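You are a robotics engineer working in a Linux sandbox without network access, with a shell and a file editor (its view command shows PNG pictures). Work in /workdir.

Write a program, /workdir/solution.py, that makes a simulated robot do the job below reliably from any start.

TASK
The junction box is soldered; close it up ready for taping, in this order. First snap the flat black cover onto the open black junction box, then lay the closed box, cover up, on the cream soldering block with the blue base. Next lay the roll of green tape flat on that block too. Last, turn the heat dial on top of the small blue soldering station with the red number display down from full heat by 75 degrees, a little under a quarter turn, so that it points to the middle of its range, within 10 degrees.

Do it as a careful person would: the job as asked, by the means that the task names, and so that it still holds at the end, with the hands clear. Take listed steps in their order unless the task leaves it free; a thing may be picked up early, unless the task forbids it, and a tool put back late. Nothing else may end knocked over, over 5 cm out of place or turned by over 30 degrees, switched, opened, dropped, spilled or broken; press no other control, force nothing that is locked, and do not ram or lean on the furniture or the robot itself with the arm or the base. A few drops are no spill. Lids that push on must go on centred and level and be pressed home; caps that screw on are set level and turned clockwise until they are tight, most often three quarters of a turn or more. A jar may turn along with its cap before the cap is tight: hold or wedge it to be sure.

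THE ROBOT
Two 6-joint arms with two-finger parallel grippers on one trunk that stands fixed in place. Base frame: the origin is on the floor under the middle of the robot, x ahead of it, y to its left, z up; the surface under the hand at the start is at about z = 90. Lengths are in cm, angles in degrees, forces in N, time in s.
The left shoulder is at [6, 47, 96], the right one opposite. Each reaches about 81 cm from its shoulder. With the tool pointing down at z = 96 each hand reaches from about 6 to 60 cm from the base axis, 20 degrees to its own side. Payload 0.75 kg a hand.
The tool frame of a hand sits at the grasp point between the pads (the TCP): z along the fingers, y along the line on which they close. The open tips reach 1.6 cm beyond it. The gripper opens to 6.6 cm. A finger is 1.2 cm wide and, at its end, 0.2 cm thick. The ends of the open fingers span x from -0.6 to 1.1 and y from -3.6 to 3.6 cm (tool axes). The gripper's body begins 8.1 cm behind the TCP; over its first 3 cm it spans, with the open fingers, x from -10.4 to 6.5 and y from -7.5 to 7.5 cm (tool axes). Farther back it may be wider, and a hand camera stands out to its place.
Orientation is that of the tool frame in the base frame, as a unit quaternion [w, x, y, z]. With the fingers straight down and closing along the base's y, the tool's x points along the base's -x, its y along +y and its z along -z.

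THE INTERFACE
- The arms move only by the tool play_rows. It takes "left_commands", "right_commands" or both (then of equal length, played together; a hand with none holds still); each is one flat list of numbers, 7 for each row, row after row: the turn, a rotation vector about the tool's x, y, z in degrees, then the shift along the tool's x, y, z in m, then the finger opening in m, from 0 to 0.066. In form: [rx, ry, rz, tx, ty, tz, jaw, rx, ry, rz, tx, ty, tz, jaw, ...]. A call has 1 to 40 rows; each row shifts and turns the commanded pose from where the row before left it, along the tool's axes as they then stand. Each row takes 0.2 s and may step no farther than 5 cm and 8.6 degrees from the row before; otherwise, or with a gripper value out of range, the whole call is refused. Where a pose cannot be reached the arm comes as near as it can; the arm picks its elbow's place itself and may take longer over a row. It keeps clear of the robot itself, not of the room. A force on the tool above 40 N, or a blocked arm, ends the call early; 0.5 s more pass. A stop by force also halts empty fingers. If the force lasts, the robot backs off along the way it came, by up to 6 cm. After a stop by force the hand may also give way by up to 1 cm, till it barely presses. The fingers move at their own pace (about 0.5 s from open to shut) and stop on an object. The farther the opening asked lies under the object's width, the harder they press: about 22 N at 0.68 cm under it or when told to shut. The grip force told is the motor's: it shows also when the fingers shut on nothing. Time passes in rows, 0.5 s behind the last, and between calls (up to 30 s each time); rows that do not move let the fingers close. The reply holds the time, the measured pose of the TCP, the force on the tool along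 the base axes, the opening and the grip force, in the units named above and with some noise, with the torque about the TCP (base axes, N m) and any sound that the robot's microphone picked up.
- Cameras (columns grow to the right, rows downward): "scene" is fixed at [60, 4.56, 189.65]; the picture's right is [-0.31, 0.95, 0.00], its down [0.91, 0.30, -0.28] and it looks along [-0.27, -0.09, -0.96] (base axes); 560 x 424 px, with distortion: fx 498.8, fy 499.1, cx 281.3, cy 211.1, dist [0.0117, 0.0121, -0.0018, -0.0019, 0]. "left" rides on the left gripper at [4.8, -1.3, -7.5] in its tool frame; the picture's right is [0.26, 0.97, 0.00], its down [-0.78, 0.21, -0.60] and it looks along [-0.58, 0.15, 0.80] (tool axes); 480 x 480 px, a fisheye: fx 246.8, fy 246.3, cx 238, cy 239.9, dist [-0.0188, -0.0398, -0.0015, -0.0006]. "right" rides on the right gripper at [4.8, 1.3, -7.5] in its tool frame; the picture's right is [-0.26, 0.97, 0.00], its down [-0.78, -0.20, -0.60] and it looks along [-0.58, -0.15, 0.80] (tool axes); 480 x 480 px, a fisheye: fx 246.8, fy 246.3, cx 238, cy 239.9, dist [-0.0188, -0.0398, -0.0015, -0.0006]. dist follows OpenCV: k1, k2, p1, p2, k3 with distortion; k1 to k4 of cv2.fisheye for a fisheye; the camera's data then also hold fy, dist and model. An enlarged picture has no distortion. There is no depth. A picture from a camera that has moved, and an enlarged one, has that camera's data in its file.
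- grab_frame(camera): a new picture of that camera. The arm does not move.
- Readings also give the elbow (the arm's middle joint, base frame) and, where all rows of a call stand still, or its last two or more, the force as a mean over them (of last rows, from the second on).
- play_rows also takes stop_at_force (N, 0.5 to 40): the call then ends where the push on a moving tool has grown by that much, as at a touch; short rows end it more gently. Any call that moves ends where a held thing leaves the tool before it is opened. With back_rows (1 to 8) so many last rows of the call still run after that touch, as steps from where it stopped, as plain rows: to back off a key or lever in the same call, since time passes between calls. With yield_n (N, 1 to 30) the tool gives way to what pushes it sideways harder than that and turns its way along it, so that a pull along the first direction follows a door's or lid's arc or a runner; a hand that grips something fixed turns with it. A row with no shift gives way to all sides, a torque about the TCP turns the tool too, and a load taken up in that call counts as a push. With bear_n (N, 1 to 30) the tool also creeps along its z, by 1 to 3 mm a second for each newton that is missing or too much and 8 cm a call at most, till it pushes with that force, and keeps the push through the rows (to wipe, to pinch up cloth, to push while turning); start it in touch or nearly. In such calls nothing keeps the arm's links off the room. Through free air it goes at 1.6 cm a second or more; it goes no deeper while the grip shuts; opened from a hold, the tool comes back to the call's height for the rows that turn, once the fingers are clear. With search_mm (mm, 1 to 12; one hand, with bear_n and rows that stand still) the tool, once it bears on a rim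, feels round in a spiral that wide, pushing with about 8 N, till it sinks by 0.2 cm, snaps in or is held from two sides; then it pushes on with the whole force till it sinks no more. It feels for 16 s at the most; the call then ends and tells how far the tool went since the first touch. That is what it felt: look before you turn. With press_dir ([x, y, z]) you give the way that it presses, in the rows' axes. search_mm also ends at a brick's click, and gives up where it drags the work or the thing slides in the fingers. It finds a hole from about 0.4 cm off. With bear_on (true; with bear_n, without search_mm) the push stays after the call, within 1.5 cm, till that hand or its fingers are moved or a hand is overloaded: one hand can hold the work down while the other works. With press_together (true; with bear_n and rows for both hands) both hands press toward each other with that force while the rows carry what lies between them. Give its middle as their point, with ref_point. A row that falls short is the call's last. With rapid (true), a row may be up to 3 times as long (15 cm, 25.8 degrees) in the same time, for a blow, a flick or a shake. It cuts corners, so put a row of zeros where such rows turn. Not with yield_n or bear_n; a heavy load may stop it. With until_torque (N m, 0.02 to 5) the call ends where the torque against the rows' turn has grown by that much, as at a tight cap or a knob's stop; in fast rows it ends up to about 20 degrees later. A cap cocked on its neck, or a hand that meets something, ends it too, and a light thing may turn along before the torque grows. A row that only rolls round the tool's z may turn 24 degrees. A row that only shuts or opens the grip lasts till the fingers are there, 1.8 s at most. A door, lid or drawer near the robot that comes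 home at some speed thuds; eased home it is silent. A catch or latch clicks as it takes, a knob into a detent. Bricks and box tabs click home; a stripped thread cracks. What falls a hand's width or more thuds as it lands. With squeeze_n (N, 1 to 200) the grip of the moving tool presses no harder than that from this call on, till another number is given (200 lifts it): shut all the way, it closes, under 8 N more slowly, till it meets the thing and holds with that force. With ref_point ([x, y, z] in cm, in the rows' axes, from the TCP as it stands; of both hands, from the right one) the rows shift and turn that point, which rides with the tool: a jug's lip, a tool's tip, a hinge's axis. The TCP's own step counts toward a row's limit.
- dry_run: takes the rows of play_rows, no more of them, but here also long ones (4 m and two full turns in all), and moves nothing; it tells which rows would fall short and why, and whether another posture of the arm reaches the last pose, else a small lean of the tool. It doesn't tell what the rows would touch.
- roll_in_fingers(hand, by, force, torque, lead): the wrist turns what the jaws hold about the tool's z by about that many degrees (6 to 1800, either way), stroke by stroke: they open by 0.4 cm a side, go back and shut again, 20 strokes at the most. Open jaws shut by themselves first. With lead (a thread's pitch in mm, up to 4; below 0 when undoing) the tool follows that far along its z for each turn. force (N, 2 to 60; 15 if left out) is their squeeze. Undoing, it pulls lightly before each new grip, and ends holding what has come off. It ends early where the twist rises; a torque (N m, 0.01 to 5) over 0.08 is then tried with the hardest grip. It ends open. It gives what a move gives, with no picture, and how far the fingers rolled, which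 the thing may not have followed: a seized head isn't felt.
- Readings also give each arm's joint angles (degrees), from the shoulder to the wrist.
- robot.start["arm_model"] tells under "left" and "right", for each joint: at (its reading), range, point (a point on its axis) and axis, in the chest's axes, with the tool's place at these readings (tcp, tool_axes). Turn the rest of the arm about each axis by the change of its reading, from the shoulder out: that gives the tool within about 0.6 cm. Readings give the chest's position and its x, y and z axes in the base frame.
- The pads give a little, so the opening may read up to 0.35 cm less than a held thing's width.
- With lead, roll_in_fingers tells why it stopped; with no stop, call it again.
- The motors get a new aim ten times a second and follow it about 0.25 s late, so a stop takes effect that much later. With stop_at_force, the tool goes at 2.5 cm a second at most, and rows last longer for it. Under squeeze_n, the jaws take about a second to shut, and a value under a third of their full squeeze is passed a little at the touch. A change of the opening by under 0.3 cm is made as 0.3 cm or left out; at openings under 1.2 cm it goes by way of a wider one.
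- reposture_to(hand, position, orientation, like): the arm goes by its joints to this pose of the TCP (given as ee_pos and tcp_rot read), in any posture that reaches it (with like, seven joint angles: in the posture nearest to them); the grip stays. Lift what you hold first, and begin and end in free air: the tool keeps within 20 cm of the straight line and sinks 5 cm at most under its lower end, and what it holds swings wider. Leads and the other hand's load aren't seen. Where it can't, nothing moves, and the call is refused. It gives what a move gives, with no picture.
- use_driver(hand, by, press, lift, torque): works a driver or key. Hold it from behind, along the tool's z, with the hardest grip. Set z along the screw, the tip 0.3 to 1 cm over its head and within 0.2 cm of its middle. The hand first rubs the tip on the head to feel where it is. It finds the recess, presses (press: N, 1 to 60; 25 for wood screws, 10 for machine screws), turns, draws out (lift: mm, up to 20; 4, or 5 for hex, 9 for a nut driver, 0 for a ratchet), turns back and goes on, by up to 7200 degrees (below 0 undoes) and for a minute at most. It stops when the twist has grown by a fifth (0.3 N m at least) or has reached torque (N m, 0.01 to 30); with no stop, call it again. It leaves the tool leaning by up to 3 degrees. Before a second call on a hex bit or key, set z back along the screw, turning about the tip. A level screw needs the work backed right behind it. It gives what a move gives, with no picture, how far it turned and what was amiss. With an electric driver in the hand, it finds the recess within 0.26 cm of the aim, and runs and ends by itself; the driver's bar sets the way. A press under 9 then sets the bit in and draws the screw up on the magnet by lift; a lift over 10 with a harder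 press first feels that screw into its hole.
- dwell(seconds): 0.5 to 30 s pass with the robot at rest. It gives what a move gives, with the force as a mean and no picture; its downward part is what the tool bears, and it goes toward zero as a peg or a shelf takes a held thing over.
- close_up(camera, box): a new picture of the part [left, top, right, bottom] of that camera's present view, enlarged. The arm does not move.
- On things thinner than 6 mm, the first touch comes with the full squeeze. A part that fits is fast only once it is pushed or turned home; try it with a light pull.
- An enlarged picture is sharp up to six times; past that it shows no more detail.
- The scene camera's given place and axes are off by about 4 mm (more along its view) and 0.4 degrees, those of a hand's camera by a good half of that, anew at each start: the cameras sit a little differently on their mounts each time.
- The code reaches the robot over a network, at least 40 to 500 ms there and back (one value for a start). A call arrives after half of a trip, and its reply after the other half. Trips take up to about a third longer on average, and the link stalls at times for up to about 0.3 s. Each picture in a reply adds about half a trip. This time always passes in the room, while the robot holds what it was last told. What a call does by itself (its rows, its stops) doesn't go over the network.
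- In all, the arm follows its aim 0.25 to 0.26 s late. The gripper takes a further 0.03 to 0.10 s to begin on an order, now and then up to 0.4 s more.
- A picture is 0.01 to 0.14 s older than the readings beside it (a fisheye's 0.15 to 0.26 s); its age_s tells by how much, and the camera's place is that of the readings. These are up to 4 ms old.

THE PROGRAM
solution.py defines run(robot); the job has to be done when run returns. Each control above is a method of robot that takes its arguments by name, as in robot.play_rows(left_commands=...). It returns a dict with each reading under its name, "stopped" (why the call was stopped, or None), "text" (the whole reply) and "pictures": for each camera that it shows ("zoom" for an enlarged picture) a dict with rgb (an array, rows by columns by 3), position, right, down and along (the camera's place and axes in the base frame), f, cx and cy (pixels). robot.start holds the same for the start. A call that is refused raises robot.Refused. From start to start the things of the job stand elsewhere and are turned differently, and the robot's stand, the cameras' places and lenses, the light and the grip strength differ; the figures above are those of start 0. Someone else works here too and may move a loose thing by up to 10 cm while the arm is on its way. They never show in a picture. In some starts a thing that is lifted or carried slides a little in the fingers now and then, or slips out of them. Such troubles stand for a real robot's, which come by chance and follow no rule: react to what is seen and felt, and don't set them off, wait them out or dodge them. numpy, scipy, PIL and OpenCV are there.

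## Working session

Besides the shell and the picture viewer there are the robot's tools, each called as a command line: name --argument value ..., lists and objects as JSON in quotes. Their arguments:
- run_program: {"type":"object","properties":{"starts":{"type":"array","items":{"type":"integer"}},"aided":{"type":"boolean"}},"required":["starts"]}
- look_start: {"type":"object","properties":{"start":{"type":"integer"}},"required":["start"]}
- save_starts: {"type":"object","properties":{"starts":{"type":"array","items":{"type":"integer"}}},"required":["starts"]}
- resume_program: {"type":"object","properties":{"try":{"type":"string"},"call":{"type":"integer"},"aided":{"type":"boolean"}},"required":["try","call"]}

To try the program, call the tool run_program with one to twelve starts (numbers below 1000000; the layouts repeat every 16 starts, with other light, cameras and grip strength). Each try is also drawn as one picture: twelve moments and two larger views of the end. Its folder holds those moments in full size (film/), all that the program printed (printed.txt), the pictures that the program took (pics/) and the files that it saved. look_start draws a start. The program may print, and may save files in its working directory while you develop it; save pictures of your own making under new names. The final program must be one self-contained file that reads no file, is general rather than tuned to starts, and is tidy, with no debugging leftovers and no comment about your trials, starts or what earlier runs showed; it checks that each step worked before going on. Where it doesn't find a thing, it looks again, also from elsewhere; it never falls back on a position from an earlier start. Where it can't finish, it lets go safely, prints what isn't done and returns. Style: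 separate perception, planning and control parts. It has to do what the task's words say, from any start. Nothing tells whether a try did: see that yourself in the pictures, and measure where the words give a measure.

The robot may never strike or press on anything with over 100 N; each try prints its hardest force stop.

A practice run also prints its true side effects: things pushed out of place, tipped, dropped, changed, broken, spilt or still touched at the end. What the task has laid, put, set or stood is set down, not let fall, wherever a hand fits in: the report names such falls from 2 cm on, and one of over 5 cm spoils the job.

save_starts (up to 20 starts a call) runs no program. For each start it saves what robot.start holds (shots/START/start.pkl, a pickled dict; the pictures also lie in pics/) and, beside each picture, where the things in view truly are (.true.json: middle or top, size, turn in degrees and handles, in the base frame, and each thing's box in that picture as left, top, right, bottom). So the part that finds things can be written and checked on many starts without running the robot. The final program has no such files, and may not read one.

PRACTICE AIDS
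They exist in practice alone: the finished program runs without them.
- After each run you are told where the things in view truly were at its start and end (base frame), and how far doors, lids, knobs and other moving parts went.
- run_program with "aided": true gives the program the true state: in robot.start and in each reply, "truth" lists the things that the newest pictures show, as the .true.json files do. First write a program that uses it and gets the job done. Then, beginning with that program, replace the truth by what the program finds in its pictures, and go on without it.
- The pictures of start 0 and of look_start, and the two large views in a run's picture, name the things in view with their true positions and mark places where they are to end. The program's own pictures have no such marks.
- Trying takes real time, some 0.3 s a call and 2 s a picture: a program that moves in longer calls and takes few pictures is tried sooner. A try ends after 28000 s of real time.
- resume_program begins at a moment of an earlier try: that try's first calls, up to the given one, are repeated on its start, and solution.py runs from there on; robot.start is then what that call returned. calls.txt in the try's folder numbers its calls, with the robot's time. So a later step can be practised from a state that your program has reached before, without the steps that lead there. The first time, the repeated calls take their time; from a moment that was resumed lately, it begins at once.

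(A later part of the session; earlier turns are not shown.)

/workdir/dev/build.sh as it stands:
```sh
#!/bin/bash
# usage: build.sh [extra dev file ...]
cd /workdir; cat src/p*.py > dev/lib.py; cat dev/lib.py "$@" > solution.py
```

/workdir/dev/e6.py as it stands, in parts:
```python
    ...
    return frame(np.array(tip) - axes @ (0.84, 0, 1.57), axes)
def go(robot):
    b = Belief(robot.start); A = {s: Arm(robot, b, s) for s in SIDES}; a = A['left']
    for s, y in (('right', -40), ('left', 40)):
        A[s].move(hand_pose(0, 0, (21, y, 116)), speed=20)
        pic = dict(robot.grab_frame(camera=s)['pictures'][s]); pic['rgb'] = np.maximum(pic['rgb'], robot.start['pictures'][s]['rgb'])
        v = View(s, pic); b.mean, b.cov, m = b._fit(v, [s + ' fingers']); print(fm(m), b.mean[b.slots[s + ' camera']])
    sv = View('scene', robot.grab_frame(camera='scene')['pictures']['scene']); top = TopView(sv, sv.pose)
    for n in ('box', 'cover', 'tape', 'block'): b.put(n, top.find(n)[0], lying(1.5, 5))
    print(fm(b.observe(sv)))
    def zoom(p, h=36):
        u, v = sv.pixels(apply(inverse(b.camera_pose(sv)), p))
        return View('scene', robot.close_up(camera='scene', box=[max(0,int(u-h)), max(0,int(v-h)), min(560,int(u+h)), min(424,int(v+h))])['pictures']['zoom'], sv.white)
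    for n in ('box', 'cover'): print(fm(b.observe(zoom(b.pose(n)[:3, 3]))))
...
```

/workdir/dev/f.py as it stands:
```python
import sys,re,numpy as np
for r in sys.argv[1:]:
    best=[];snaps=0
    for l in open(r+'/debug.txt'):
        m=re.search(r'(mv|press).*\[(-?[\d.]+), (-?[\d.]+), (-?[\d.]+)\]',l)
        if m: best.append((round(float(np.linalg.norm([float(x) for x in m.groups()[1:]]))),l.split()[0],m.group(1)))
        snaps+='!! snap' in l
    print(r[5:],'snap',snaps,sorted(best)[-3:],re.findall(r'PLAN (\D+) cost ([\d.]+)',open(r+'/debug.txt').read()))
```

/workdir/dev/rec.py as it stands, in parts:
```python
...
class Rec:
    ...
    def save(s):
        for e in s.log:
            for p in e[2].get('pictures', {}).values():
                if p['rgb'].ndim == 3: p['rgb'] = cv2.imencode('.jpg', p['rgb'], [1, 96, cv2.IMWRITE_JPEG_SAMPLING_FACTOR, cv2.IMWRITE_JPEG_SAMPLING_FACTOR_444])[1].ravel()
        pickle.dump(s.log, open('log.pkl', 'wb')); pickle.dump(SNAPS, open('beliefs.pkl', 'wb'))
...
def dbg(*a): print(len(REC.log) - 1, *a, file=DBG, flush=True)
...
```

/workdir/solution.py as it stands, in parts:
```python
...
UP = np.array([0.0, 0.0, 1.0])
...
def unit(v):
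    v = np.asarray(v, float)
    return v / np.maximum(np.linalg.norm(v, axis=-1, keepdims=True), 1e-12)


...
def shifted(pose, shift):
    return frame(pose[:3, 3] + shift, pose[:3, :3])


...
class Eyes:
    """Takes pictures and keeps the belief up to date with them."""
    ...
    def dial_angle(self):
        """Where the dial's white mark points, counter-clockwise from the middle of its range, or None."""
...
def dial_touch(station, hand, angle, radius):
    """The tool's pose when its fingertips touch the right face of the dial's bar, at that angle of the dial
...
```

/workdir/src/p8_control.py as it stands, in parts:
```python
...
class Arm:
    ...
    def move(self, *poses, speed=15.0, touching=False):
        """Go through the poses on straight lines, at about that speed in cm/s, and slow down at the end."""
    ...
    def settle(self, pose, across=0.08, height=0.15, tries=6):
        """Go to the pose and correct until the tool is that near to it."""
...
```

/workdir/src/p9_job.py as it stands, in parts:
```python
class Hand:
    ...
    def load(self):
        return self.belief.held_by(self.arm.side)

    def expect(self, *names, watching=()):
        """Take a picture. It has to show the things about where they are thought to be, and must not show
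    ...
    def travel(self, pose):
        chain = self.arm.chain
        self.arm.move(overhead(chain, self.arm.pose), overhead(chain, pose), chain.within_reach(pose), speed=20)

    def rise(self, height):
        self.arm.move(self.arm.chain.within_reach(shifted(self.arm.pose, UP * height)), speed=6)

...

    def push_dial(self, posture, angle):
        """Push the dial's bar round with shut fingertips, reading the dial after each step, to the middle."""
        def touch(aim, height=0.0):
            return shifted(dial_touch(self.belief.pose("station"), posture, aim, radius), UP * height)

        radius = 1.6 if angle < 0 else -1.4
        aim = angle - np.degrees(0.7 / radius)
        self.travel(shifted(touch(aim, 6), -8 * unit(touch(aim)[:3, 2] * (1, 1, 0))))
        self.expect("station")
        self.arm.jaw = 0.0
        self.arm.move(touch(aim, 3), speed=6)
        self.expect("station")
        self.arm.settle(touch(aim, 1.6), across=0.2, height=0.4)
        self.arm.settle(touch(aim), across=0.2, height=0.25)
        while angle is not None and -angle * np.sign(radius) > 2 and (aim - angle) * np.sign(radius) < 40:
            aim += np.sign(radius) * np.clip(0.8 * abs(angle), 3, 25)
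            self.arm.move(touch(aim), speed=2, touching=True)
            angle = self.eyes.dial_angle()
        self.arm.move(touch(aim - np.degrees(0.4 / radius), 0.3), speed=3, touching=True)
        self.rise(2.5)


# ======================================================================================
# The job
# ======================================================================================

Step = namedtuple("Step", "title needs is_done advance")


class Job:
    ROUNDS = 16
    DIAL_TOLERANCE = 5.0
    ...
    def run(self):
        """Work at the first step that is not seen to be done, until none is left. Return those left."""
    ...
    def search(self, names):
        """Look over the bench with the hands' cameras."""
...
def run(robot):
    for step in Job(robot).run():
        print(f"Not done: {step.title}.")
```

View /workdir/view/a.png

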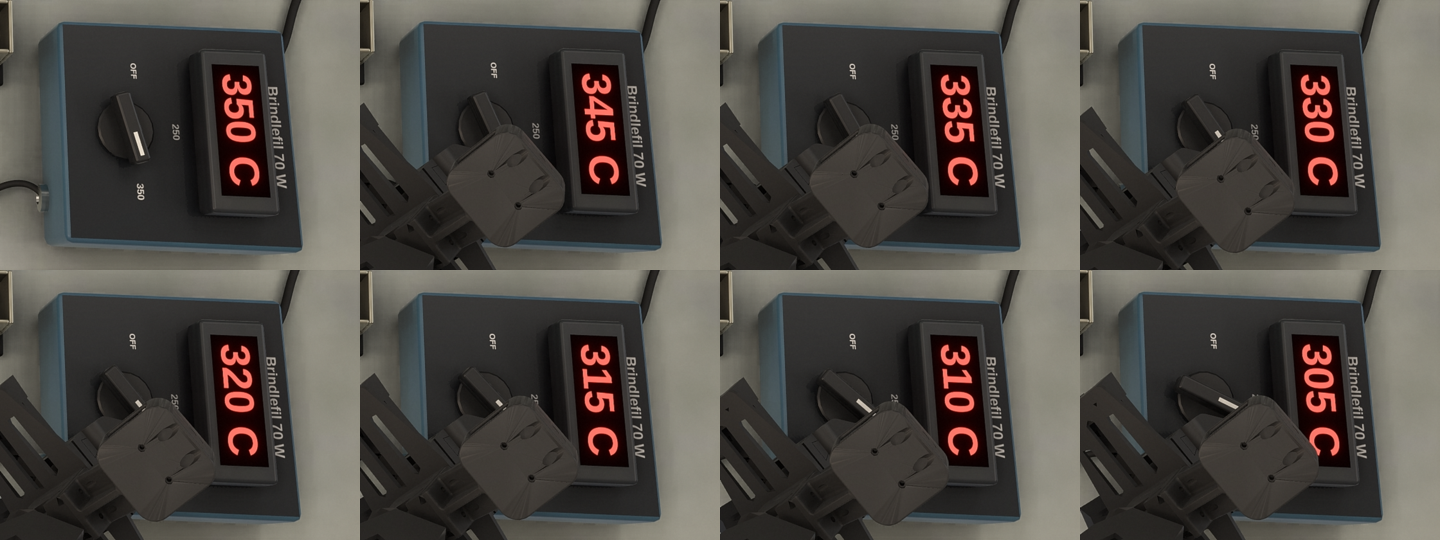

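```bash
cd /workdir && python3 - <<'E'
import json,glob,re,numpy as np
d={}
for f in glob.glob('shots/*/pics/*scene.json')+glob.glob('runs/*/pics/000_scene.json'):
    s=int(re.search(r'(?:start|shots/)(\d+)',f).group(1)); j=json.load(open(f)); d[s]=j
P=np.array([[s,*j['position'],j['f'],np.degrees(np.arccos(-j['along'][2]))] for s,j in sorted(d.items())])
print(len(P)); np.set_printoptions(precision=1,suppress=True,linewidth=150)
print(np.percentile(P[:,1:],[0,5,25,50,75,95,100],axis=0))
print(P[np.argsort(P[:,2])[:10]])
print(P[P[:,0]>=1000])
E
python3 - <<'E'
from PIL import Image
ids=['117_right','120_right','208_right','250_right']
ims=[Image.open(f'/workdir/runs/031_start1012/pics/{i}.png').convert('RGB') for i in ids]
W,H=400,400
o=Image.new('RGB',(W*4,H))
for k,i in enumerate(ims): o.paste(i.resize((W,H)),(k%4*W,k//4*H))
o.save('/workdir/view/a.png')
E
cat /workdir/dev/rec.py
```

```text
126
[[ 21.7 -41.3 182.5 304.7   2. ]
 [ 27.4 -24.8 184.1 370.2   4.8]
 [ 45.5 -11.8 185.7 419.1   9. ]
 [ 55.8  -2.6 188.2 477.   13.8]
 [ 63.2   9.  190.8 519.   18.6]
 [ 70.3  26.9 215.9 566.8  21.4]
 [ 77.4  30.8 225.5 566.8  23.1]]
[[  11.    62.8  -41.3  216.   566.8   20.2]
 [1012.    44.7  -35.2  184.3  554.2   20.5]
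 [  36.    47.9  -34.3  184.2  566.8   19.9]
 [  30.    64.2  -32.5  215.8  566.8   20. ]
 [  43.    62.3  -26.4  183.7  447.8   19. ]
 [ 204.    73.7  -25.8  216.1  566.8   20.2]
 [  79.    66.5  -25.   220.1  566.8   16.3]
 [1019.    36.7  -24.1  185.6  502.2   19.9]
 [ 203.    61.3  -24.1  184.6  482.4   15.3]
 [  44.    51.9  -23.4  184.3  525.8   18.1]]
[[1008.    54.9  -13.5  188.7  461.    10.9]
 [1009.    56.8   24.1  186.8  489.5   18.2]
 [1010.    52.5   -3.4  189.6  418.5    6.2]
 [1011.    76.2  -23.3  225.5  566.8   19.4]
 [1012.    44.7  -35.2  184.3  554.2   20.5]
 [1013.    61.9   30.2  183.3  526.4   21.4]
 [1014.    67.    -3.1  185.2  436.    18. ]
 [1015.    44.3  -12.4  186.4  559.7   13.8]
 [1016.    33.6  -11.8  190.6  534.2   12. ]
 [1017.    64.     6.8  185.8  566.8   18.2]
 [1018.    55.5    4.8  194.1  484.7   12.9]
 [1019.    36.7  -24.1  185.6  502.2   19.9]]

import pickle, traceback, time
np.set_printoptions(precision=2, suppress=True, linewidth=200)
DBG = open('debug.txt', 'w')
class Rec:
    def __init__(s, robot):
        s._r = robot; s.start = robot.start; s.Refused = robot.Refused; s.log = [('start', {}, robot.start)]
    def __getattr__(s, name):
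        f = getattr(s._r, name)
        def g(**kw):
            r = f(**kw); s.log.append((name, kw, r))
            if r.get('heard') or r.get('stopped'): dbg('!!', r.get('heard'), r.get('stopped'))
            return r
        return g
    def save(s):
        for e in s.log:
            for p in e[2].get('pictures', {}).values():
                if p['rgb'].ndim == 3: p['rgb'] = cv2.imencode('.jpg', p['rgb'], [1, 96, cv2.IMWRITE_JPEG_SAMPLING_FACTOR, cv2.IMWRITE_JPEG_SAMPLING_FACTOR_444])[1].ravel()
        pickle.dump(s.log, open('log.pkl', 'wb')); pickle.dump(SNAPS, open('beliefs.pkl', 'wb'))
SNAPS = []
def dbg(*a): print(len(REC.log) - 1, *a, file=DBG, flush=True)
def fm(m): return ' '.join(f"{k.replace(' fingers','F')}:{v.hits}/{v.misses}/{v.blanks}" for k,v in m.items() if sum(v))
def pp(p): return f"({p[0,3]:.2f},{p[1,3]:.2f},{p[2,3]:.2f} h{heading_of(p[:3,0]):.0f} t{tilt_of(p):.0f})"
def hook(cls, name, after=None, before=None):
    f = cls[name] if isinstance(cls, dict) else getattr(cls, name)
    def g(*a, **k):
        c = before(*a, **k) if before else None
        r = f(*a, **k)
        if after: after(r, c, *a, **k)
        return r
    if isinstance(cls, dict): cls[name] = g
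    else: setattr(cls, name, g)
def _b(b, v, d={}, *more):
    SNAPS.append((len(REC.log) - 1, b.mean.copy(), b.cov.copy(), dict(b.slots), {k: (t.parent, t.anchor) for k, t in b.things.items()}, d, v.white))
    return b.pose(v.camera) if v.camera in SIDES else None
hook(Belief, 'observe', before=_b, after=lambda r, c, b, v, d={}, *more: dbg('  see', v.camera, list(d), fm(r[1]), 'RUNG%d' % b.last_rank[0] * (b.last_rank[0] > 0), 'NO' * bool(r[0]), 'chi %.0f' % getattr(b, 'last_fit', [0] * 4)[3], difference(c, b.pose(v.camera)) if c is not None else '', ('held', b.mean[b.slots[b.held_by(v.camera)]]) if b.held_by(v.camera) else ''))
hook(Eyes, '_verify', lambda r, c, e, n, *a: dbg(' verify', n, r, '%.2f' % e.last_likeness, pp(e.belief.pose(n))))
hook(Eyes, 'dial_angle', lambda r, c, e: dbg('DIAL', r and round(r, 1), 'true', [t.get('now') for t in REC.log[-1][2].get('truth', []) if 'heat dial' in t['name']]))
hook(Arm, 'move', lambda r, c, a, *p, **k: dbg('    mv', a.side[0], p[-1][:3, 3], 'err', a.pose[:3, 3] - p[-1][:3, 3], 'bend', np.round(a.chain.bends(a.pose)), 'F', a.reply[a.side + '_force'], a.gap))
hook(Arm, 'press', lambda r, c, a, f: dbg('    press', f, a.pose[:3, 3], a.reply[a.side + '_force']))
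hook(Arm, 'grip', lambda r, c, a, f: dbg('    grip', f, a.gap))
def _pl(t): return f"cost {t.cost:.1f} {t.side} lean {180 - tilt_of(t.grasp.pose):.0f} x {apply(t.grasp.pose, FINGERTIP)[0]:.0f} open {t.grasp.opening:.1f} to {pp(t.place)}"
hook(Planner, 'closing', lambda r, c, *a: dbg('PLAN', r.name, _pl(r)))
hook(Planner, 'to_block', lambda r, c, *a: dbg('PLAN', r.name, _pl(r)))
hook(Planner, 'place_for', lambda r, c, *a: dbg('PLAN aside', pp(r)))
hook(globals(), 'plan_dial', lambda r, c, *a: dbg('PLAN dial', r[0], round(heading_of(r[1][:3, 2])), round(180 - tilt_of(r[1]))))
hook(globals(), 'plan_carry', lambda r, c, *a: dbg('  way', *[p[:3, 3] for p in r]))
hook(Setback, '__init__', lambda r, c, s, t: dbg('SETBACK', t))
_run = run
def run(robot):
    global REC
    REC = Rec(robot); t = time.process_time()
    try: globals().get('go', _run)(REC)
    except Exception: print(traceback.format_exc()[-700:]); dbg(traceback.format_exc())
    finally: REC.save(); dbg('cpu', time.process_time() - t)
```

View /workdir/view/a.png

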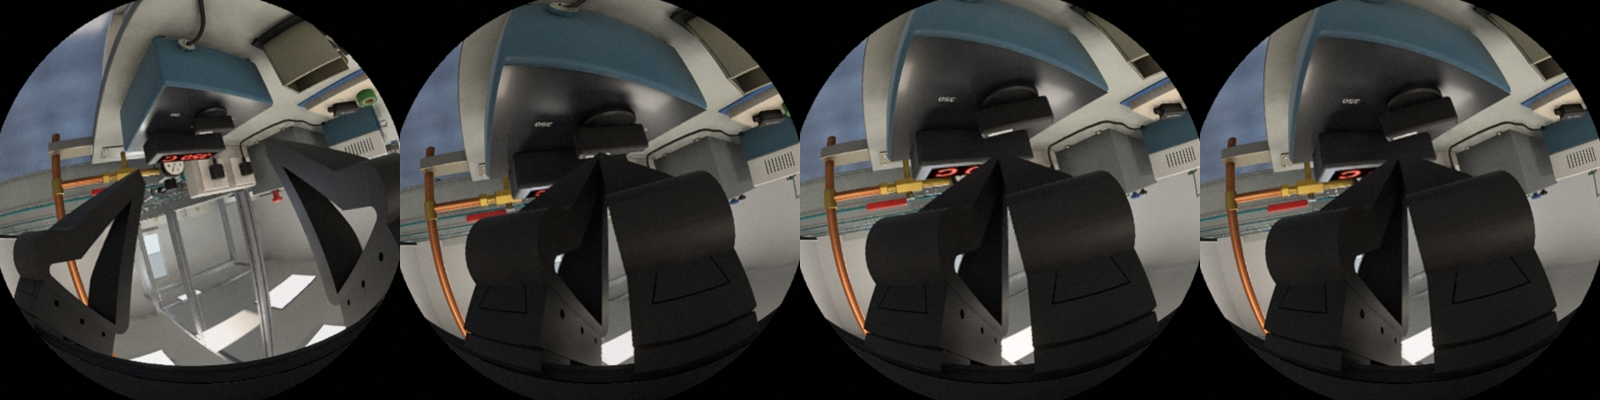

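```bash
cd /workdir && cp solution.py dev/solution_v1.py && python3 - <<'E'
import sys; sys.path.insert(0,'/workdir/dev')
s=open('src/p8_control.py').read()
a=s.index('    def push_dial(')
print(s[a:][-200:])
s=s[:a]+'''    def push_dial(self, posture, angle):
        """Push the dial's bar round to the middle with shut fingertips, reading the dial after each step.
        Where the hand hides the mark, it draws back for the reading."""
        def touch(short=0.0, height=0.0, back=0.0):
            pose = dial_touch(self.belief.pose("station"), posture, aim - np.degrees(short / radius), radius)
            return shifted(pose, UP * height - back * unit(pose[:3, 2] * (1, 1, 0)))

        radius = 1.6 if angle < 0 else -1.4
        aim, drawn_back = angle - np.degrees(0.7 / radius), False
        self.travel(touch(height=6, back=8))
        self.expect("station")
        self.arm.jaw = 0.0
        self.arm.move(touch(height=3), speed=6)
        self.expect("station")
        self.arm.settle(touch(height=1.6), across=0.2, height=0.4)
        self.arm.settle(touch(), across=0.2, height=0.25)
        while angle is not None and -angle * np.sign(radius) > 2 and (aim - angle) * np.sign(radius) < 40:
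            if drawn_back:
                self.arm.move(touch(0.5, back=1), speed=6)
                self.arm.settle(touch(0.5), across=0.15, height=0.25)
            aim += np.sign(radius) * np.clip(0.8 * abs(angle), 3, 25)
            self.arm.move(touch(), speed=2, touching=True)
            angle = self.eyes.dial_angle()
            drawn_back = angle is None
            if drawn_back:
                self.arm.move(touch(0.5), touch(0.5, height=1, back=10), speed=9, touching=True)
                angle = self.eyes.dial_angle()
        if not drawn_back:
            self.arm.move(touch(0.4, height=0.3), speed=3, touching=True)
        self.rise(2.5)
'''
open('src/p8_control.py','w').write(s+'\n\n')
open('dev/hide.py','w').write('''
_da = Eyes.dial_angle
def _hidden(e):
    r = _da(e)
    near = np.linalg.norm(e.belief.pose('right')[:2, 3] - e.belief.pose('station')[:2, 3]) < 6
    dbg('NOTE dial', 'near' if near else 'far', r)
    return None if near else r
Eyes.dial_angle = _hidden
''')
E
tail -c 300 src/p8_control.py | cat -A | tail -5; head -c 300 src/p9_job.py; bash dev/build.sh dev/rec.py dev/hide.py
```

```text
        torques = self.chain.torques(self.joints, -UP * force)$
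        goal = self.rest - self.lags.mean(0) + torques / self.STIFFNESS$
        self._play(list(np.linspace(self.aim, goal, 5)[1:]) + [goal])$
$
$
class Hand:
    """One arm's skills, each guided and checked by the hand's camera."""

    def __init__(self, arm, eyes):
        self.arm, self.eyes, self.belief = arm, eyes, eyes.belief
        self.grasp, self.camera_fitted = None, False

    @property
    def load(self):
        return self.beliTraceback (most recent call last):
  File "<stdin>", line 3, in <module>
ValueError: substring not found
cat: dev/hide.py: No such file or directory
```

save_starts --starts '[500,501,502,503,504,505,506,507,508,509,510,511,512,513,514,515,516,517,518,519]'

```text
shots/500: start.pkl, pics/000_scene.true.json, pics/000_right.true.json, pics/000_left.true.json
shots/501: start.pkl, pics/000_scene.true.json, pics/000_right.true.json, pics/000_left.true.json
shots/502: start.pkl, pics/000_scene.true.json, pics/000_right.true.json, pics/000_left.true.json
shots/503: start.pkl, pics/000_scene.true.json, pics/000_right.true.json, pics/000_left.true.json
shots/504: start.pkl, pics/000_scene.true.json, pics/000_right.true.json, pics/000_left.true.json
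shots/505: start.pkl, pics/000_scene.true.json, pics/000_right.true.json, pics/000_left.true.json
shots/506: start.pkl, pics/000_scene.true.json, pics/000_right.true.json, pics/000_left.true.json
shots/507: start.pkl, pics/000_scene.true.json, pics/000_right.true.json, pics/000_left.true.json
shots/508: start.pkl, pics/000_scene.true.json, pics/000_right.true.json, pics/000_left.true.json
shots/509: start.pkl, pics/000_scene.true.json, pics/000_right.true.json, pics/000_left.true.json
shots/510: start.pkl, pics/000_scene.true.json, pics/000_right.true.json, pics/000_left.true.json
shots/511: start.pkl, pics/000_scene.true.json, pics/000_right.true.json, pics/000_left.true.json
shots/512: start.pkl, pics/000_scene.true.json, pics/000_right.true.json, pics/000_left.true.json
shots/513: start.pkl, pics/000_scene.true.json, pics/000_right.true.json, pics/000_left.true.json
shots/514: start.pkl, pics/000_scene.true.json, pics/000_right.true.json, pics/000_left.true.json
shots/515: start.pkl, pics/000_scene.true.json, pics/000_right.true.json, pics/000_left.true.json
shots/516: start.pkl, pics/000_scene.true.json, pics/000_right.true.json, pics/000_left.true.json
shots/517: start.pkl, pics/000_scene.true.json, pics/000_right.true.json, pics/000_left.true.json
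shots/518: start.pkl, pics/000_scene.true.json, pics/000_right.true.json, pics/000_left.true.json
shots/519: start.pkl, pics/000_scene.true.json, pics/000_right.true.json, pics/000_left.true.json
```

```bash
cd /workdir && md5sum dev/solution_v1.py && python3 - <<'E'
s=open('src/p9_job.py').read()
a=s.index('    def push_dial('); b=s.index('        self.rise(2.5)\n')
s=s[:a]+'''    def push_dial(self, posture, angle):
        """Push the dial's bar round to the middle with shut fingertips, reading the dial after each step.
        Where the hand hides the mark, it draws back for the reading."""
        def touch(short=0.0, height=0.0, back=0.0):
            pose = dial_touch(self.belief.pose("station"), posture, aim - np.degrees(short / radius), radius)
            return shifted(pose, UP * height - back * unit(pose[:3, 2] * (1, 1, 0)))

        radius = 1.6 if angle < 0 else -1.4
        aim, drawn_back = angle - np.degrees(0.7 / radius), False
        self.travel(touch(height=6, back=8))
        self.expect("station")
        self.arm.jaw = 0.0
        self.arm.move(touch(height=3), speed=6)
        self.expect("station")
        self.arm.settle(touch(height=1.6), across=0.2, height=0.4)
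        self.arm.settle(touch(), across=0.2, height=0.25)
        while angle is not None and -angle * np.sign(radius) > 2 and (aim - angle) * np.sign(radius) < 40:
            if drawn_back:
                self.arm.move(touch(0.5, back=1), speed=6)
                self.arm.settle(touch(0.5), across=0.15, height=0.25)
            aim += np.sign(radius) * np.clip(0.8 * abs(angle), 3, 25)
            self.arm.move(touch(), speed=2, touching=True)
            angle = self.eyes.dial_angle()
            drawn_back = angle is None
            if drawn_back:
                self.arm.move(touch(0.5), touch(0.5, height=1, back=10), speed=9, touching=True)
                angle = self.eyes.dial_angle()
        if not drawn_back:
            self.arm.move(touch(0.4, height=0.3), speed=3, touching=True)
'''+s[b:]
open('src/p9_job.py','w').write(s)
open('dev/hide.py','w').write('''
_da = Eyes.dial_angle
def _hidden(e):
    r = _da(e)
    near = np.linalg.norm(e.belief.pose('right')[:2, 3] - e.belief.pose('station')[:2, 3]) < 6
    return None if near else r
Eyes.dial_angle = _hidden
''')
open('dev/dialonly.py','w').write('''
def go(robot):
    job = Job(robot); job.steps = job.steps[-1:]
    for step in job.run(): print('Not done', step.title)
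''')
E
bash dev/build.sh dev/rec.py dev/hide.py dev/dialonly.py
```

```text
e2276efe410f9bac303d9febdbd53285  dev/solution_v1.py
```

save_starts --starts '[520,521,522,523,524,525,526,527,528,529,530,531,532,533,534,535,536,537,538,539]'

```text
shots/520: start.pkl, pics/000_scene.true.json, pics/000_right.true.json, pics/000_left.true.json
shots/521: start.pkl, pics/000_scene.true.json, pics/000_right.true.json, pics/000_left.true.json
shots/522: start.pkl, pics/000_scene.true.json, pics/000_right.true.json, pics/000_left.true.json
shots/523: start.pkl, pics/000_scene.true.json, pics/000_right.true.json, pics/000_left.true.json
shots/524: start.pkl, pics/000_scene.true.json, pics/000_right.true.json, pics/000_left.true.json
shots/525: start.pkl, pics/000_scene.true.json, pics/000_right.true.json, pics/000_left.true.json
shots/526: start.pkl, pics/000_scene.true.json, pics/000_right.true.json, pics/000_left.true.json
shots/527: start.pkl, pics/000_scene.true.json, pics/000_right.true.json, pics/000_left.true.json
shots/528: start.pkl, pics/000_scene.true.json, pics/000_right.true.json, pics/000_left.true.json
shots/529: start.pkl, pics/000_scene.true.json, pics/000_right.true.json, pics/000_left.true.json
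shots/530: start.pkl, pics/000_scene.true.json, pics/000_right.true.json, pics/000_left.true.json
shots/531: start.pkl, pics/000_scene.true.json, pics/000_right.true.json, pics/000_left.true.json
shots/532: start.pkl, pics/000_scene.true.json, pics/000_right.true.json, pics/000_left.true.json
shots/533: start.pkl, pics/000_scene.true.json, pics/000_right.true.json, pics/000_left.true.json
shots/534: start.pkl, pics/000_scene.true.json, pics/000_right.true.json, pics/000_left.true.json
shots/535: start.pkl, pics/000_scene.true.json, pics/000_right.true.json, pics/000_left.true.json
shots/536: start.pkl, pics/000_scene.true.json, pics/000_right.true.json, pics/000_left.true.json
shots/537: start.pkl, pics/000_scene.true.json, pics/000_right.true.json, pics/000_left.true.json
shots/538: start.pkl, pics/000_scene.true.json, pics/000_right.true.json, pics/000_left.true.json
shots/539: start.pkl, pics/000_scene.true.json, pics/000_right.true.json, pics/000_left.true.json
```

save_starts --starts '[540,541,542,543,544,545,546,547,548,549,550,551,552,553,554,555,556,557,558,559]'

```text
shots/540: start.pkl, pics/000_scene.true.json, pics/000_right.true.json, pics/000_left.true.json
shots/541: start.pkl, pics/000_scene.true.json, pics/000_right.true.json, pics/000_left.true.json
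shots/542: start.pkl, pics/000_scene.true.json, pics/000_right.true.json, pics/000_left.true.json
shots/543: start.pkl, pics/000_scene.true.json, pics/000_right.true.json, pics/000_left.true.json
shots/544: start.pkl, pics/000_scene.true.json, pics/000_right.true.json, pics/000_left.true.json
shots/545: start.pkl, pics/000_scene.true.json, pics/000_right.true.json, pics/000_left.true.json
shots/546: start.pkl, pics/000_scene.true.json, pics/000_right.true.json, pics/000_left.true.json
shots/547: start.pkl, pics/000_scene.true.json, pics/000_right.true.json, pics/000_left.true.json
shots/548: start.pkl, pics/000_scene.true.json, pics/000_right.true.json, pics/000_left.true.json
shots/549: start.pkl, pics/000_scene.true.json, pics/000_right.true.json, pics/000_left.true.json
shots/550: start.pkl, pics/000_scene.true.json, pics/000_right.true.json, pics/000_left.true.json
shots/551: start.pkl, pics/000_scene.true.json, pics/000_right.true.json, pics/000_left.true.json
shots/552: start.pkl, pics/000_scene.true.json, pics/000_right.true.json, pics/000_left.true.json
shots/553: start.pkl, pics/000_scene.true.json, pics/000_right.true.json, pics/000_left.true.json
shots/554: start.pkl, pics/000_scene.true.json, pics/000_right.true.json, pics/000_left.true.json
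shots/555: start.pkl, pics/000_scene.true.json, pics/000_right.true.json, pics/000_left.true.json
shots/556: start.pkl, pics/000_scene.true.json, pics/000_right.true.json, pics/000_left.true.json
shots/557: start.pkl, pics/000_scene.true.json, pics/000_right.true.json, pics/000_left.true.json
shots/558: start.pkl, pics/000_scene.true.json, pics/000_right.true.json, pics/000_left.true.json
shots/559: start.pkl, pics/000_scene.true.json, pics/000_right.true.json, pics/000_left.true.json
```

```bash
cd /workdir && cat > dev/cams.py <<'E'
import json,glob,re,numpy as np
d={};ran=set()
for f in glob.glob('shots/*/pics/*scene.json')+glob.glob('runs/*/pics/000_scene.json'):
    s=int(re.search(r'(?:start|shots/)(\d+)',f).group(1)); j=json.load(open(f)); d[s]=j
    if f.startswith('runs') and int(f[5:8])>=20: ran.add(s)
P=np.array([[s,*j['position'],j['f'],np.degrees(np.arccos(-j['along'][2])),s in ran, s%16] for s,j in sorted(d.items())])
for h in range(0,360,45):
    k=np.argsort(-(P[:,1]*np.cos(np.radians(h))+P[:,2]*np.sin(np.radians(h))))[:4]
    print(h,' '.join('%d%s(%.0f,%.0f,%.0f)'%(p[0],'*'*int(p[6]),*p[1:4]) for p in P[k]))
k=np.argsort(P[:,4]/(P[:,3]-90))[:5]; print('coarse',' '.join('%d%s(%.1f)'%(p[0],'*'*int(p[6]),p[4]/(p[3]-90)) for p in P[k]))
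k=np.argsort(-P[:,4]/(P[:,3]-90))[:5]; print('narrow',' '.join('%d%s(%.1f)'%(p[0],'*'*int(p[6]),p[4]/(p[3]-90)) for p in P[k]))
E
python3 dev/cams.py
```

```text
0 42*(77,-21,222) 32*(77,-3,221) 1011*(76,-23,225) 541(76,29,219)
45 541(76,29,219) 551(61,35,183) 1013*(62,30,183) 29*(63,28,186)
90 551(61,35,183) 522(53,35,189) 64(58,31,186) 1013*(62,30,183)
135 506(20,13,192) 367*(25,9,192) 543(29,12,192) 522(53,35,189)
180 506(20,13,192) 74(22,-2,193) 40*(24,-3,191) 367*(25,9,192)
225 536(38,-29,185) 1012*(45,-35,184) 75(28,-18,186) 59(27,-16,186)
270 11*(63,-41,216) 1012*(45,-35,184) 36*(48,-34,184) 30*(64,-33,216)
315 11*(63,-41,216) 204*(74,-26,216) 1011*(76,-23,225) 42*(77,-21,222)
coarse 26*(2.9) 554(3.1) 61(3.1) 513(3.3) 72(3.3)
narrow 36*(6.0) 1017*(5.9) 59(5.9) 539(5.9) 1012*(5.9)
```

run_program --starts '[536,1012,75,506,551]' --aided true

```text
start 536: the program ran to its end; ended at 142 s after 88 calls; force stops 0; side effects: none; picture: runs/035_start536/film.png
truly, at the start (base frame, cm): middle junction box middle [42.5, 5.4, 90.8], turned 142.0 degrees; soldering block top [57.9, 16.7, 92.0], turned 86.0 degrees; insulating tape middle [31.7, 11.7, 90.9], turned 95.0 degrees; soldering heat dial middle [68.0, -15.0, 98.5], turned to 75.0 degrees (shut -75.0, open 75.0); flux dish middle [32.0, 20.0, 91.4], turned -90.0 degrees; soldering iron cord middle [40.1, -17.2, 90.8]; soldering iron middle [48.7, -8.3, 95.0], turned -90.0 degrees; middle junction box lid middle [32.0, 4.0, 90.3], turned -90.0 degrees; soldering iron stand middle [50.7, -8.5, 93.6], turned -90.0 degrees; soldering tip cleaner middle [54.5, -1.5, 92.1], turned -90.0 degrees; soldering block middle [57.9, 16.7, 91.0], turned 86.0 degrees; test button middle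 [60.5, 37.5, 105.6], slid to -0.0 (shut 0.0, open 0.5); cell tester power switch middle [60.5, 43.5, 105.7], turned to 8.0 degrees (shut 8.0, open -8.0); grey bench drawer middle [40.2, 15.0, 73.9], slid to 0.0 (shut 0.0, open 36.0)
truly, at the end (base frame, cm): middle junction box middle [42.5, 5.4, 90.8], turned 142.0 degrees; soldering block top [57.9, 16.7, 92.0], turned 86.0 degrees; insulating tape middle [31.7, 11.7, 90.9], turned 95.0 degrees; soldering heat dial middle [68.0, -15.0, 98.5], turned to 0.7 degrees (shut -75.0, open 75.0); flux dish middle [32.0, 20.0, 91.4], turned -90.0 degrees; soldering iron cord middle [40.1, -17.2, 90.8]; cell tester power switch middle [60.5, 43.5, 105.7], turned to 8.0 degrees (shut 8.0, open -8.0); test button middle [60.5, 37.5, 105.6], slid to -0.0 (shut 0.0, open 0.5)
truly, parts that move: soldering heat dial turns from -75 (shut) to 75 (open) degrees: 75 at the start, -4.8 to 75 on the way, 0.7 at the end; test button slides from 0 (shut) to 5 (open) mm: -0 at the start, -0 to -0 on the way, -0 at the end; cell tester power switch turns from 8 (shut) to -8 (open) degrees: 8 at the start, 8 to 8 on the way, 8 at the end; grey bench drawer slides from 0 (shut) to 360 (open) mm: 0 at the start, 0 to 0 on the way, 0 at the end; air valve lever turns from 0 (shut) to 90 (open) degrees: 90 at the start, 90 to 90 on the way, 90 at the end

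start 1012: the program ran to its end; ended at 81 s after 64 calls; force stops 0; side effects: none; picture: runs/035_start1012/film.png
truly, at the start (base frame, cm): middle junction box middle [38.4, -2.8, 90.8], turned -59.0 degrees; soldering block top [57.6, 8.3, 92.0], turned -171.0 degrees; insulating tape middle [39.8, 8.6, 90.9], turned 88.0 degrees; soldering heat dial middle [68.0, -25.0, 98.5], turned to 75.0 degrees (shut -75.0, open 75.0); flux dish middle [32.0, 10.0, 91.4], turned -90.0 degrees; soldering iron middle [48.7, -18.3, 95.0], turned -90.0 degrees; middle junction box lid middle [32.0, -6.0, 90.3], turned -90.0 degrees; soldering iron cord middle [40.1, -27.2, 90.8]; soldering iron stand middle [50.7, -18.5, 93.6], turned -90.0 degrees; soldering tip cleaner middle [54.5, -11.5, 92.1], turned -90.0 degrees; soldering block middle [57.6, 8.3, 91.0], turned -171.0 degrees; test button middle [60.5, 27.5, 105.6], slid to -0.0 (shut 0.0, open 0.5); grey bench drawer middle [40.2, 5.0, 73.9], slid to 0.0 (shut 0.0, open 36.0); cell tester power switch middle [60.5, 33.5, 105.7], turned to 8.0 degrees (shut 8.0, open -8.0)
truly, at the end (base frame, cm): middle junction box middle [38.4, -2.8, 90.8], turned -59.0 degrees; soldering block top [57.6, 8.3, 92.0], turned -171.0 degrees; insulating tape middle [39.8, 8.6, 90.9], turned 88.0 degrees; soldering heat dial middle [68.0, -25.0, 98.5], turned to 0.8 degrees (shut -75.0, open 75.0); soldering iron cord middle [40.1, -27.2, 90.8]; soldering iron middle [48.7, -18.3, 95.0], turned -90.0 degrees; cell tester power switch middle [60.5, 33.5, 105.7], turned to 8.0 degrees (shut 8.0, open -8.0); flux dish middle [32.0, 10.0, 91.4], turned -90.0 degrees; test button middle [60.5, 27.5,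 105.6], slid to -0.0 (shut 0.0, open 0.5)
truly, parts that move: soldering heat dial turns from -75 (shut) to 75 (open) degrees: 75 at the start, 0.7 to 75 on the way, 0.8 at the end; test button slides from 0 (shut) to 5 (open) mm: -0 at the start, -0 to -0 on the way, -0 at the end; grey bench drawer slides from 0 (shut) to 360 (open) mm: 0 at the start, 0 to 0 on the way, 0 at the end; cell tester power switch turns from 8 (shut) to -8 (open) degrees: 8 at the start, 8 to 8 on the way, 8 at the end; air valve lever turns from 0 (shut) to 90 (open) degrees: 90 at the start, 90 to 90 on the way, 90 at the end

start 75: the program ran to its end; ended at 182 s after 139 calls; force stops 0; side effects: none; picture: runs/035_start75/film.png
truly, at the start (base frame, cm): middle junction box middle [44.2, 1.5, 90.8], turned 71.0 degrees; soldering block top [59.0, 9.0, 92.0], turned -92.0 degrees; insulating tape middle [46.0, 11.0, 90.9], turned -90.0 degrees; soldering heat dial middle [73.0, -20.0, 98.5], turned to 75.0 degrees (shut -75.0, open 75.0); flux dish middle [37.0, 15.0, 91.4], turned -90.0 degrees; middle junction box lid middle [37.0, -1.0, 90.3], turned -90.0 degrees; soldering iron cord middle [45.1, -22.2, 90.8]; soldering iron middle [53.7, -13.3, 95.0], turned -90.0 degrees; soldering block middle [59.0, 9.0, 91.0], turned -92.0 degrees; soldering iron stand middle [55.7, -13.5, 93.6], turned -90.0 degrees; soldering tip cleaner middle [59.5, -6.5, 92.1], turned -90.0 degrees; grey bench drawer middle [45.2, 10.0, 73.9], slid to 0.0 (shut 0.0, open 36.0); test button middle [65.5, 32.5, 105.6], slid to -0.0 (shut 0.0, open 0.5)
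truly, at the end (base frame, cm): middle junction box middle [44.2, 1.5, 90.8], turned 71.0 degrees; soldering block top [59.0, 9.0, 92.0], turned -92.0 degrees; insulating tape middle [46.0, 11.0, 90.9], turned -90.0 degrees; soldering heat dial middle [73.0, -20.0, 98.5], turned to 1.1 degrees (shut -75.0, open 75.0); soldering iron cord middle [45.1, -22.2, 90.8]; flux dish middle [37.0, 15.0, 91.4], turned -90.0 degrees
truly, parts that move: soldering heat dial turns from -75 (shut) to 75 (open) degrees: 75 at the start, -5.1 to 75 on the way, 1.1 at the end; grey bench drawer slides from 0 (shut) to 360 (open) mm: 0 at the start, 0 to 0 on the way, 0 at the end; test button slides from 0 (shut) to 5 (open) mm: -0 at the start, -0 to -0 on the way, -0 at the end; air valve lever turns from 0 (shut) to 90 (open) degrees: 90 at the start, 90 to 90 on the way, 90 at the end

start 506: the program ran to its end; ended at 234 s after 139 calls; force stops 0; side effects: none; picture: runs/035_start506/film.png
truly, at the start (base frame, cm): middle junction box middle [35.9, -7.8, 90.8], turned 20.0 degrees; soldering block top [59.0, 9.0, 92.0], turned -92.0 degrees; insulating tape middle [42.6, 24.4, 90.9], turned 81.0 degrees; soldering heat dial middle [73.0, -20.0, 98.5], turned to 75.0 degrees (shut -75.0, open 75.0); flux dish middle [37.0, 15.0, 91.4], turned -90.0 degrees; middle junction box lid middle [37.0, -1.0, 90.3], turned -90.0 degrees; soldering iron cord middle [45.1, -22.2, 90.8]; soldering iron middle [53.8, -13.3, 95.0], turned -90.0 degrees; soldering iron stand middle [55.8, -13.5, 93.6], turned -90.0 degrees; soldering tip cleaner middle [59.5, -6.5, 92.1], turned -90.0 degrees; soldering block middle [59.0, 9.0, 91.0], turned -92.0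 degrees; grey bench drawer middle [45.2, 10.0, 73.9], slid to 0.0 (shut 0.0, open 36.0); test button middle [65.5, 32.5, 105.6], slid to -0.0 (shut 0.0, open 0.5)
truly, at the end (base frame, cm): middle junction box middle [35.9, -7.8, 90.8], turned 20.0 degrees; soldering block top [59.0, 9.0, 92.0], turned -92.0 degrees; insulating tape middle [42.6, 24.4, 90.9], turned 81.0 degrees; soldering heat dial middle [73.0, -20.0, 98.5], turned to 0.2 degrees (shut -75.0, open 75.0); soldering iron cord middle [45.1, -22.2, 90.8]; flux dish middle [37.0, 15.0, 91.4], turned -90.0 degrees
truly, parts that move: soldering heat dial turns from -75 (shut) to 75 (open) degrees: 75 at the start, -18.4 to 75 on the way, 0.2 at the end; grey bench drawer slides from 0 (shut) to 360 (open) mm: 0 at the start, 0 to 0 on the way, 0 at the end; test button slides from 0 (shut) to 5 (open) mm: -0 at the start, -0 to -0 on the way, -0 at the end; air valve lever turns from 0 (shut) to 90 (open) degrees: 90 at the start, 90 to 90 on the way, 90 at the end

start 551: the program ran to its end; ended at 84 s after 67 calls; force stops 0; side effects: none; picture: runs/035_start551/film.png
truly, at the start (base frame, cm): middle junction box middle [38.7, 7.5, 90.8], turned 75.0 degrees; soldering block top [61.0, 24.1, 92.0], turned -99.0 degrees; insulating tape middle [45.5, 25.3, 90.9], turned -143.0 degrees; soldering heat dial middle [68.0, -10.0, 98.5], turned to 75.0 degrees (shut -75.0, open 75.0); soldering iron cord middle [40.1, -12.2, 90.8]; soldering iron middle [48.8, -3.3, 95.0], turned -90.0 degrees; flux dish middle [32.0, 25.0, 91.4], turned -90.0 degrees; middle junction box lid middle [32.0, 9.0, 90.3], turned -90.0 degrees; soldering iron stand middle [50.8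, -3.5, 93.6], turned -90.0 degrees; soldering tip cleaner middle [54.5, 3.5, 92.1], turned -90.0 degrees; soldering block middle [61.0, 24.1, 91.0], turned -99.0 degrees; test button middle [60.5, 42.5, 105.6], slid to -0.0 (shut 0.0, open 0.5); grey bench drawer middle [40.2, 20.0, 73.9], slid to 0.0 (shut 0.0, open 36.0)
truly, at the end (base frame, cm): middle junction box middle [38.7, 7.5, 90.8], turned 75.0 degrees; soldering block top [61.0, 24.1, 92.0], turned -99.0 degrees; insulating tape middle [45.5, 25.3, 90.9], turned -143.0 degrees; soldering heat dial middle [68.0, -10.0, 98.5], turned to 0.8 degrees (shut -75.0, open 75.0); flux dish middle [32.0, 25.0, 91.4], turned -90.0 degrees; test button middle [60.5, 42.5, 105.6], slid to -0.0 (shut 0.0, open 0.5); cell tester power switch middle [60.5, 48.5, 105.7], turned to 8.0 degrees (shut 8.0, open -8.0); soldering iron cord middle [40.1, -12.2, 90.8]; middle junction box lid middle [32.0, 9.0, 90.3], turned -90.0 degrees
truly, parts that move: soldering heat dial turns from -75 (shut) to 75 (open) degrees: 75 at the start, -0.2 to 75 on the way, 0.8 at the end; test button slides from 0 (shut) to 5 (open) mm: -0 at the start, -0 to -0 on the way, -0 at the end; grey bench drawer slides from 0 (shut) to 360 (open) mm: 0 at the start, 0 to 0 on the way, 0 at the end; cell tester power switch turns from 8 (shut) to -8 (open) degrees: 8 at the start, 8 to 8 on the way, 8 at the end; air valve lever turns from 0 (shut) to 90 (open) degrees: 90 at the start, 90 to 90 on the way, 90 at the end
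```

```bash
cd /workdir && for r in runs/032_*; do echo $r $(grep -E "DIAL|PLAN|SETB" $r/debug.txt | sed -e 's/true//' -e 's/DIAL//' | cut -d' ' -f2- | tr '\n' ' '); done; python3 dev/f.py runs/032_*
```

```text
runs/032_*grep: runs/032_*/debug.txt: No such file or directory
Traceback (most recent call last):
  File "/workdir/dev/f.py", line 4, in <module>
    for l in open(r+'/debug.txt'):
             ~~~~^^^^^^^^^^^^^^^^
FileNotFoundError: [Errno 2] No such file or directory: 'runs/032_*/debug.txt'
```

```bash
cd /workdir && cat > dev/d.sh <<'E'
for r in "$@"; do echo $r $(grep -E "DIAL|PLAN dial|SETB" $r/debug.txt | sed -e 's/ true /\//' -e 's/DIAL//' -e 's/[][]//g' | cut -d' ' -f2- | uniq | tr '\n' ' '); done
E
bash dev/d.sh runs/035_*; grep -nE "mv|DIAL" runs/035_start506/debug.txt | sed -n 6,52p | sed -e 's/  */ /g' -e 's/bend.*F/F/' | cut -d: -f2- | cut -c1-100
```

```text
runs/035_start1012 -75.0/75.0 PLAN dial right 40 50 None/65.0 -64.4/64.5 None/42.5 -42.4/42.5 None/22.6 -22.7/22.6 -9.9/11.0 -11.1/11.1 None/0.7 -0.9/0.8 -1.4/0.8
runs/035_start506 -74.9/75.0 -74.8/75.0 PLAN dial right 40 64 -75.0/75.0 -74.9/75.0 -50.3/50.5 -50.2/50.1 -24.2/24.4 -23.9/24.2 -11.5/11.4 -14.0/14.0 -0.7/0.5 -6.8/6.6 1.2/-1.3 -9.3/9.2 1.5/-1.7 -12.8/12.7 8.8/-8.7 -8.0/7.9 18.2/-18.4 15.7/-15.8 15.6/-15.8 15.7/-15.8 PLAN dial right 40 64 15.5/-15.4 15.4/-15.4 13.7/-13.7 13.6/-13.7 13.8/-13.7 13.3/-13.3 12.9/-13.0 -0.6/0.2 -0.4/0.2 -0.2/0.2
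runs/035_start536 -75.2/75.0 PLAN dial right 40 56 None/74.8 -74.2/74.2 None/47.5 -49.5/49.4 None/25.1 -25.1/25.1 -6.5/7.7 -12.2/12.2 None/-0.1 -5.9/6.1 None/-1.0 -8.4/8.3 4.1/-2.0 -5.8/6.2 4.7/-3.3 -5.8/6.1 7.0/-4.8 -1.0/0.7
runs/035_start551 -74.9/75.0 -75.0/75.0 PLAN dial right 45 60 -71.2/71.0 -74.5/74.3 -45.7/45.4 -45.1/45.3 -25.5/25.8 -25.5/25.7 -7.8/7.8 -9.3/9.3 0.3/-0.2 -7.8/8.0 0.2/-0.1 -0.4/0.8
runs/035_start75 -75.2/75.0 -75.3/75.0 PLAN dial right 40 64 -74.7/74.5 -73.9/73.8 -47.5/47.0 -46.5/46.7 -25.4/25.8 -25.8/25.8 -10.5/10.8 -16.1/16.2 1.1/-1.0 -16.7/16.8 1.6/-1.6 -12.6/12.4 5.1/-5.1 -13.2/13.2 -13.3/13.2 -13.4/13.2 PLAN dial right 40 64 -13.1/13.2 -13.3/13.2 -13.2/13.2 -13.5/13.4 -10.5/10.2 -12.5/12.5 0.1/0.1 -6.0/6.0 0.9/-0.4 -6.2/6.2 1.0/-1.2 -10.6/10.8 1.1/-1.1 -5.6/5.6 2.2/-2.2 -1.6/1.1 -1.4/1.1
16 DIAL -74.8 true [75.0]
17 mv r [ 64.75 -26.98 105.9 ] err [ 0.03 -0.18 -0.5 ] F [3.4, 1.3, 6.1] 6.6
19 mv r [ 70.68 -22.18 102.89] err [ 0.11 -0.15 -0.52] F [-23.3, -5.1, -1.5] 0.0
21 mv r [ 70.67 -22.22 101.49] err [-0.03 0.01 -0.21] F [5.3, -0.3, 6.0] 0.0
22 mv r [ 70.67 -22.22 99.89] err [-0.03 0.1 -0.19] F [5.7, 0.4, 4.1] 0.0
23 mv r [ 71.37 -22.41 99.89] err [-0.06 0.01 -0.03] F [-23.1, -3.0, 0.0] 0.0
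24 DIAL -75.0 true [75.0]
25 mv r [ 63.22 -28.76 100.9 ] err [-0.03 -0.1 -0.31] F [19.1, 3.7, -3.8] 0.0
26 DIAL -74.9 true [75.0]
27 mv r [ 70.09 -22.95 99.9 ] err [-0.06 0.15 -0.06] F [-21.0, -4.8, 0.9] 0.0
28 mv r [ 70.86 -22.31 99.9 ] err [-0.03 0.02 0.06] F [-22.9, -4.6, 0.1] 0.0
29 mv r [ 72.32 -22.57 99.9 ] err [ 0.03 -0.06 -0.08] F [-24.2, -3.0, 1.1] 0.0
30 DIAL -50.3 true [50.5]
31 mv r [ 63.91 -28.85 100.9 ] err [ 0.1 -0.19 -0.3 ] F [19.9, 3.4, -2.8] 0.0
32 DIAL -50.2 true [50.1]
33 mv r [ 70.79 -23.05 99.9 ] err [-0.05 0.06 0.02] F [-21.4, -4.4, 0.8] 0.0
34 mv r [ 71.55 -22.41 99.9 ] err [ 0.05 -0.09 -0.08] F [-24.1, -4.0, 0.2] 0.0
35 mv r [ 72.89 -22.15 99.9 ] err [-0.07 0.11 0.04] F [-27.1, -4.2, 0.0] 0.0
36 DIAL -24.2 true [24.4]
37 mv r [ 64.83 -28.92 100.9 ] err [-0.04 -0.08 -0.42] F [19.8, 3.4, -3.7] 0.0
38 DIAL -23.9 true [24.2]
39 mv r [ 71.7 -23.12 99.9 ] err [-0.03 -0. 0.03] F [-23.9, -4.7, -1.0] 0.0
40 mv r [ 72.46 -22.47 99.9 ] err [-0.07 -0.05 -0.05] F [-25.4, -3.4, 0.3] 0.0
41 mv r [ 73.18 -21.68 99.9 ] err [ 0.07 -0.07 0.04] F [-25.5, -5.5, -0.3] 0.0
42 DIAL -11.5 true [11.4]
43 mv r [ 65.25 -28.57 100.9 ] err [ 0.01 -0.17 -0.34] F [20.7, 2.9, -3.0] 0.0
44 DIAL -14.0 true [14.0]
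45 mv r [ 72.12 -22.76 99.91] err [ 0.04 -0.02 0.09] F [-23.9, -4.2, 0.3] 0.0
46 mv r [ 72.88 -22.12 99.91] err [ 0.05 0.03 -0.04] F [-15.1, -2.4, 0.9] 0.0
47 mv r [ 73.27 -21.37 99.91] err [ 0. -0.05 0.01] F [-24.9, -5.5, 0.2] 0.0
48 DIAL -0.7 true [0.5]
49 mv r [ 65.43 -28.3 100.91] err [-0.01 -0.13 -0.44] F [21.3, 3.9, -2.9] 0.0
50 DIAL -6.8 true [6.6]
51 mv r [ 72.3 -22.5 99.91] err [ 0.03 -0.06 0.05] F [-25.8, -4.6, -0.1] 0.0
52 mv r [ 73.06 -21.85 99.91] err [-0.05 0.03 0.01] F [-25.9, -4.5, -1.0] 0.0
53 mv r [ 73.28 -21.21 99.91] err [ 0.04 -0.14 -0.08] F [-24.3, -6.1, 0.0] 0.0
54 DIAL 1.2 true [-1.3]
55 mv r [ 65.5 -28.17 100.91] err [-0.01 -0.26 -0.42] F [20.9, 4.5, -3.6] 0.0
56 DIAL -9.3 true [9.2]
57 mv r [ 72.37 -22.36 99.91] err [-0.09 -0.11 0.04] F [-24.4, -5.2, -0.2] 0.0
58 mv r [ 73.13 -21.71 99.91] err [0. 0.03 0.01] F [-25.6, -5.5, -0.8] 0.0
59 mv r [ 73.29 -20.99 99.91] err [ 0.16 -0.35 -0.03] F [-25.3, -7.7, 0.8] 0.0
60 DIAL 1.5 true [-1.7]
61 mv r [ 65.57 -27.96 100.92] err [ 0.12 -0.29 -0.32] F [20.7, 3.6, -2.5] 0.0
62 DIAL -12.8 true [12.7]
63 mv r [ 72.44 -22.16 99.92] err [0.01 0.1 0.02] F [-24.1, -4.3, 0.1] 0.0
64 mv r [ 73.2 -21.51 99.92] err [ 0.03 -0.14 0.03] F [-26.4, -5.1, 0.1] 0.0
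```

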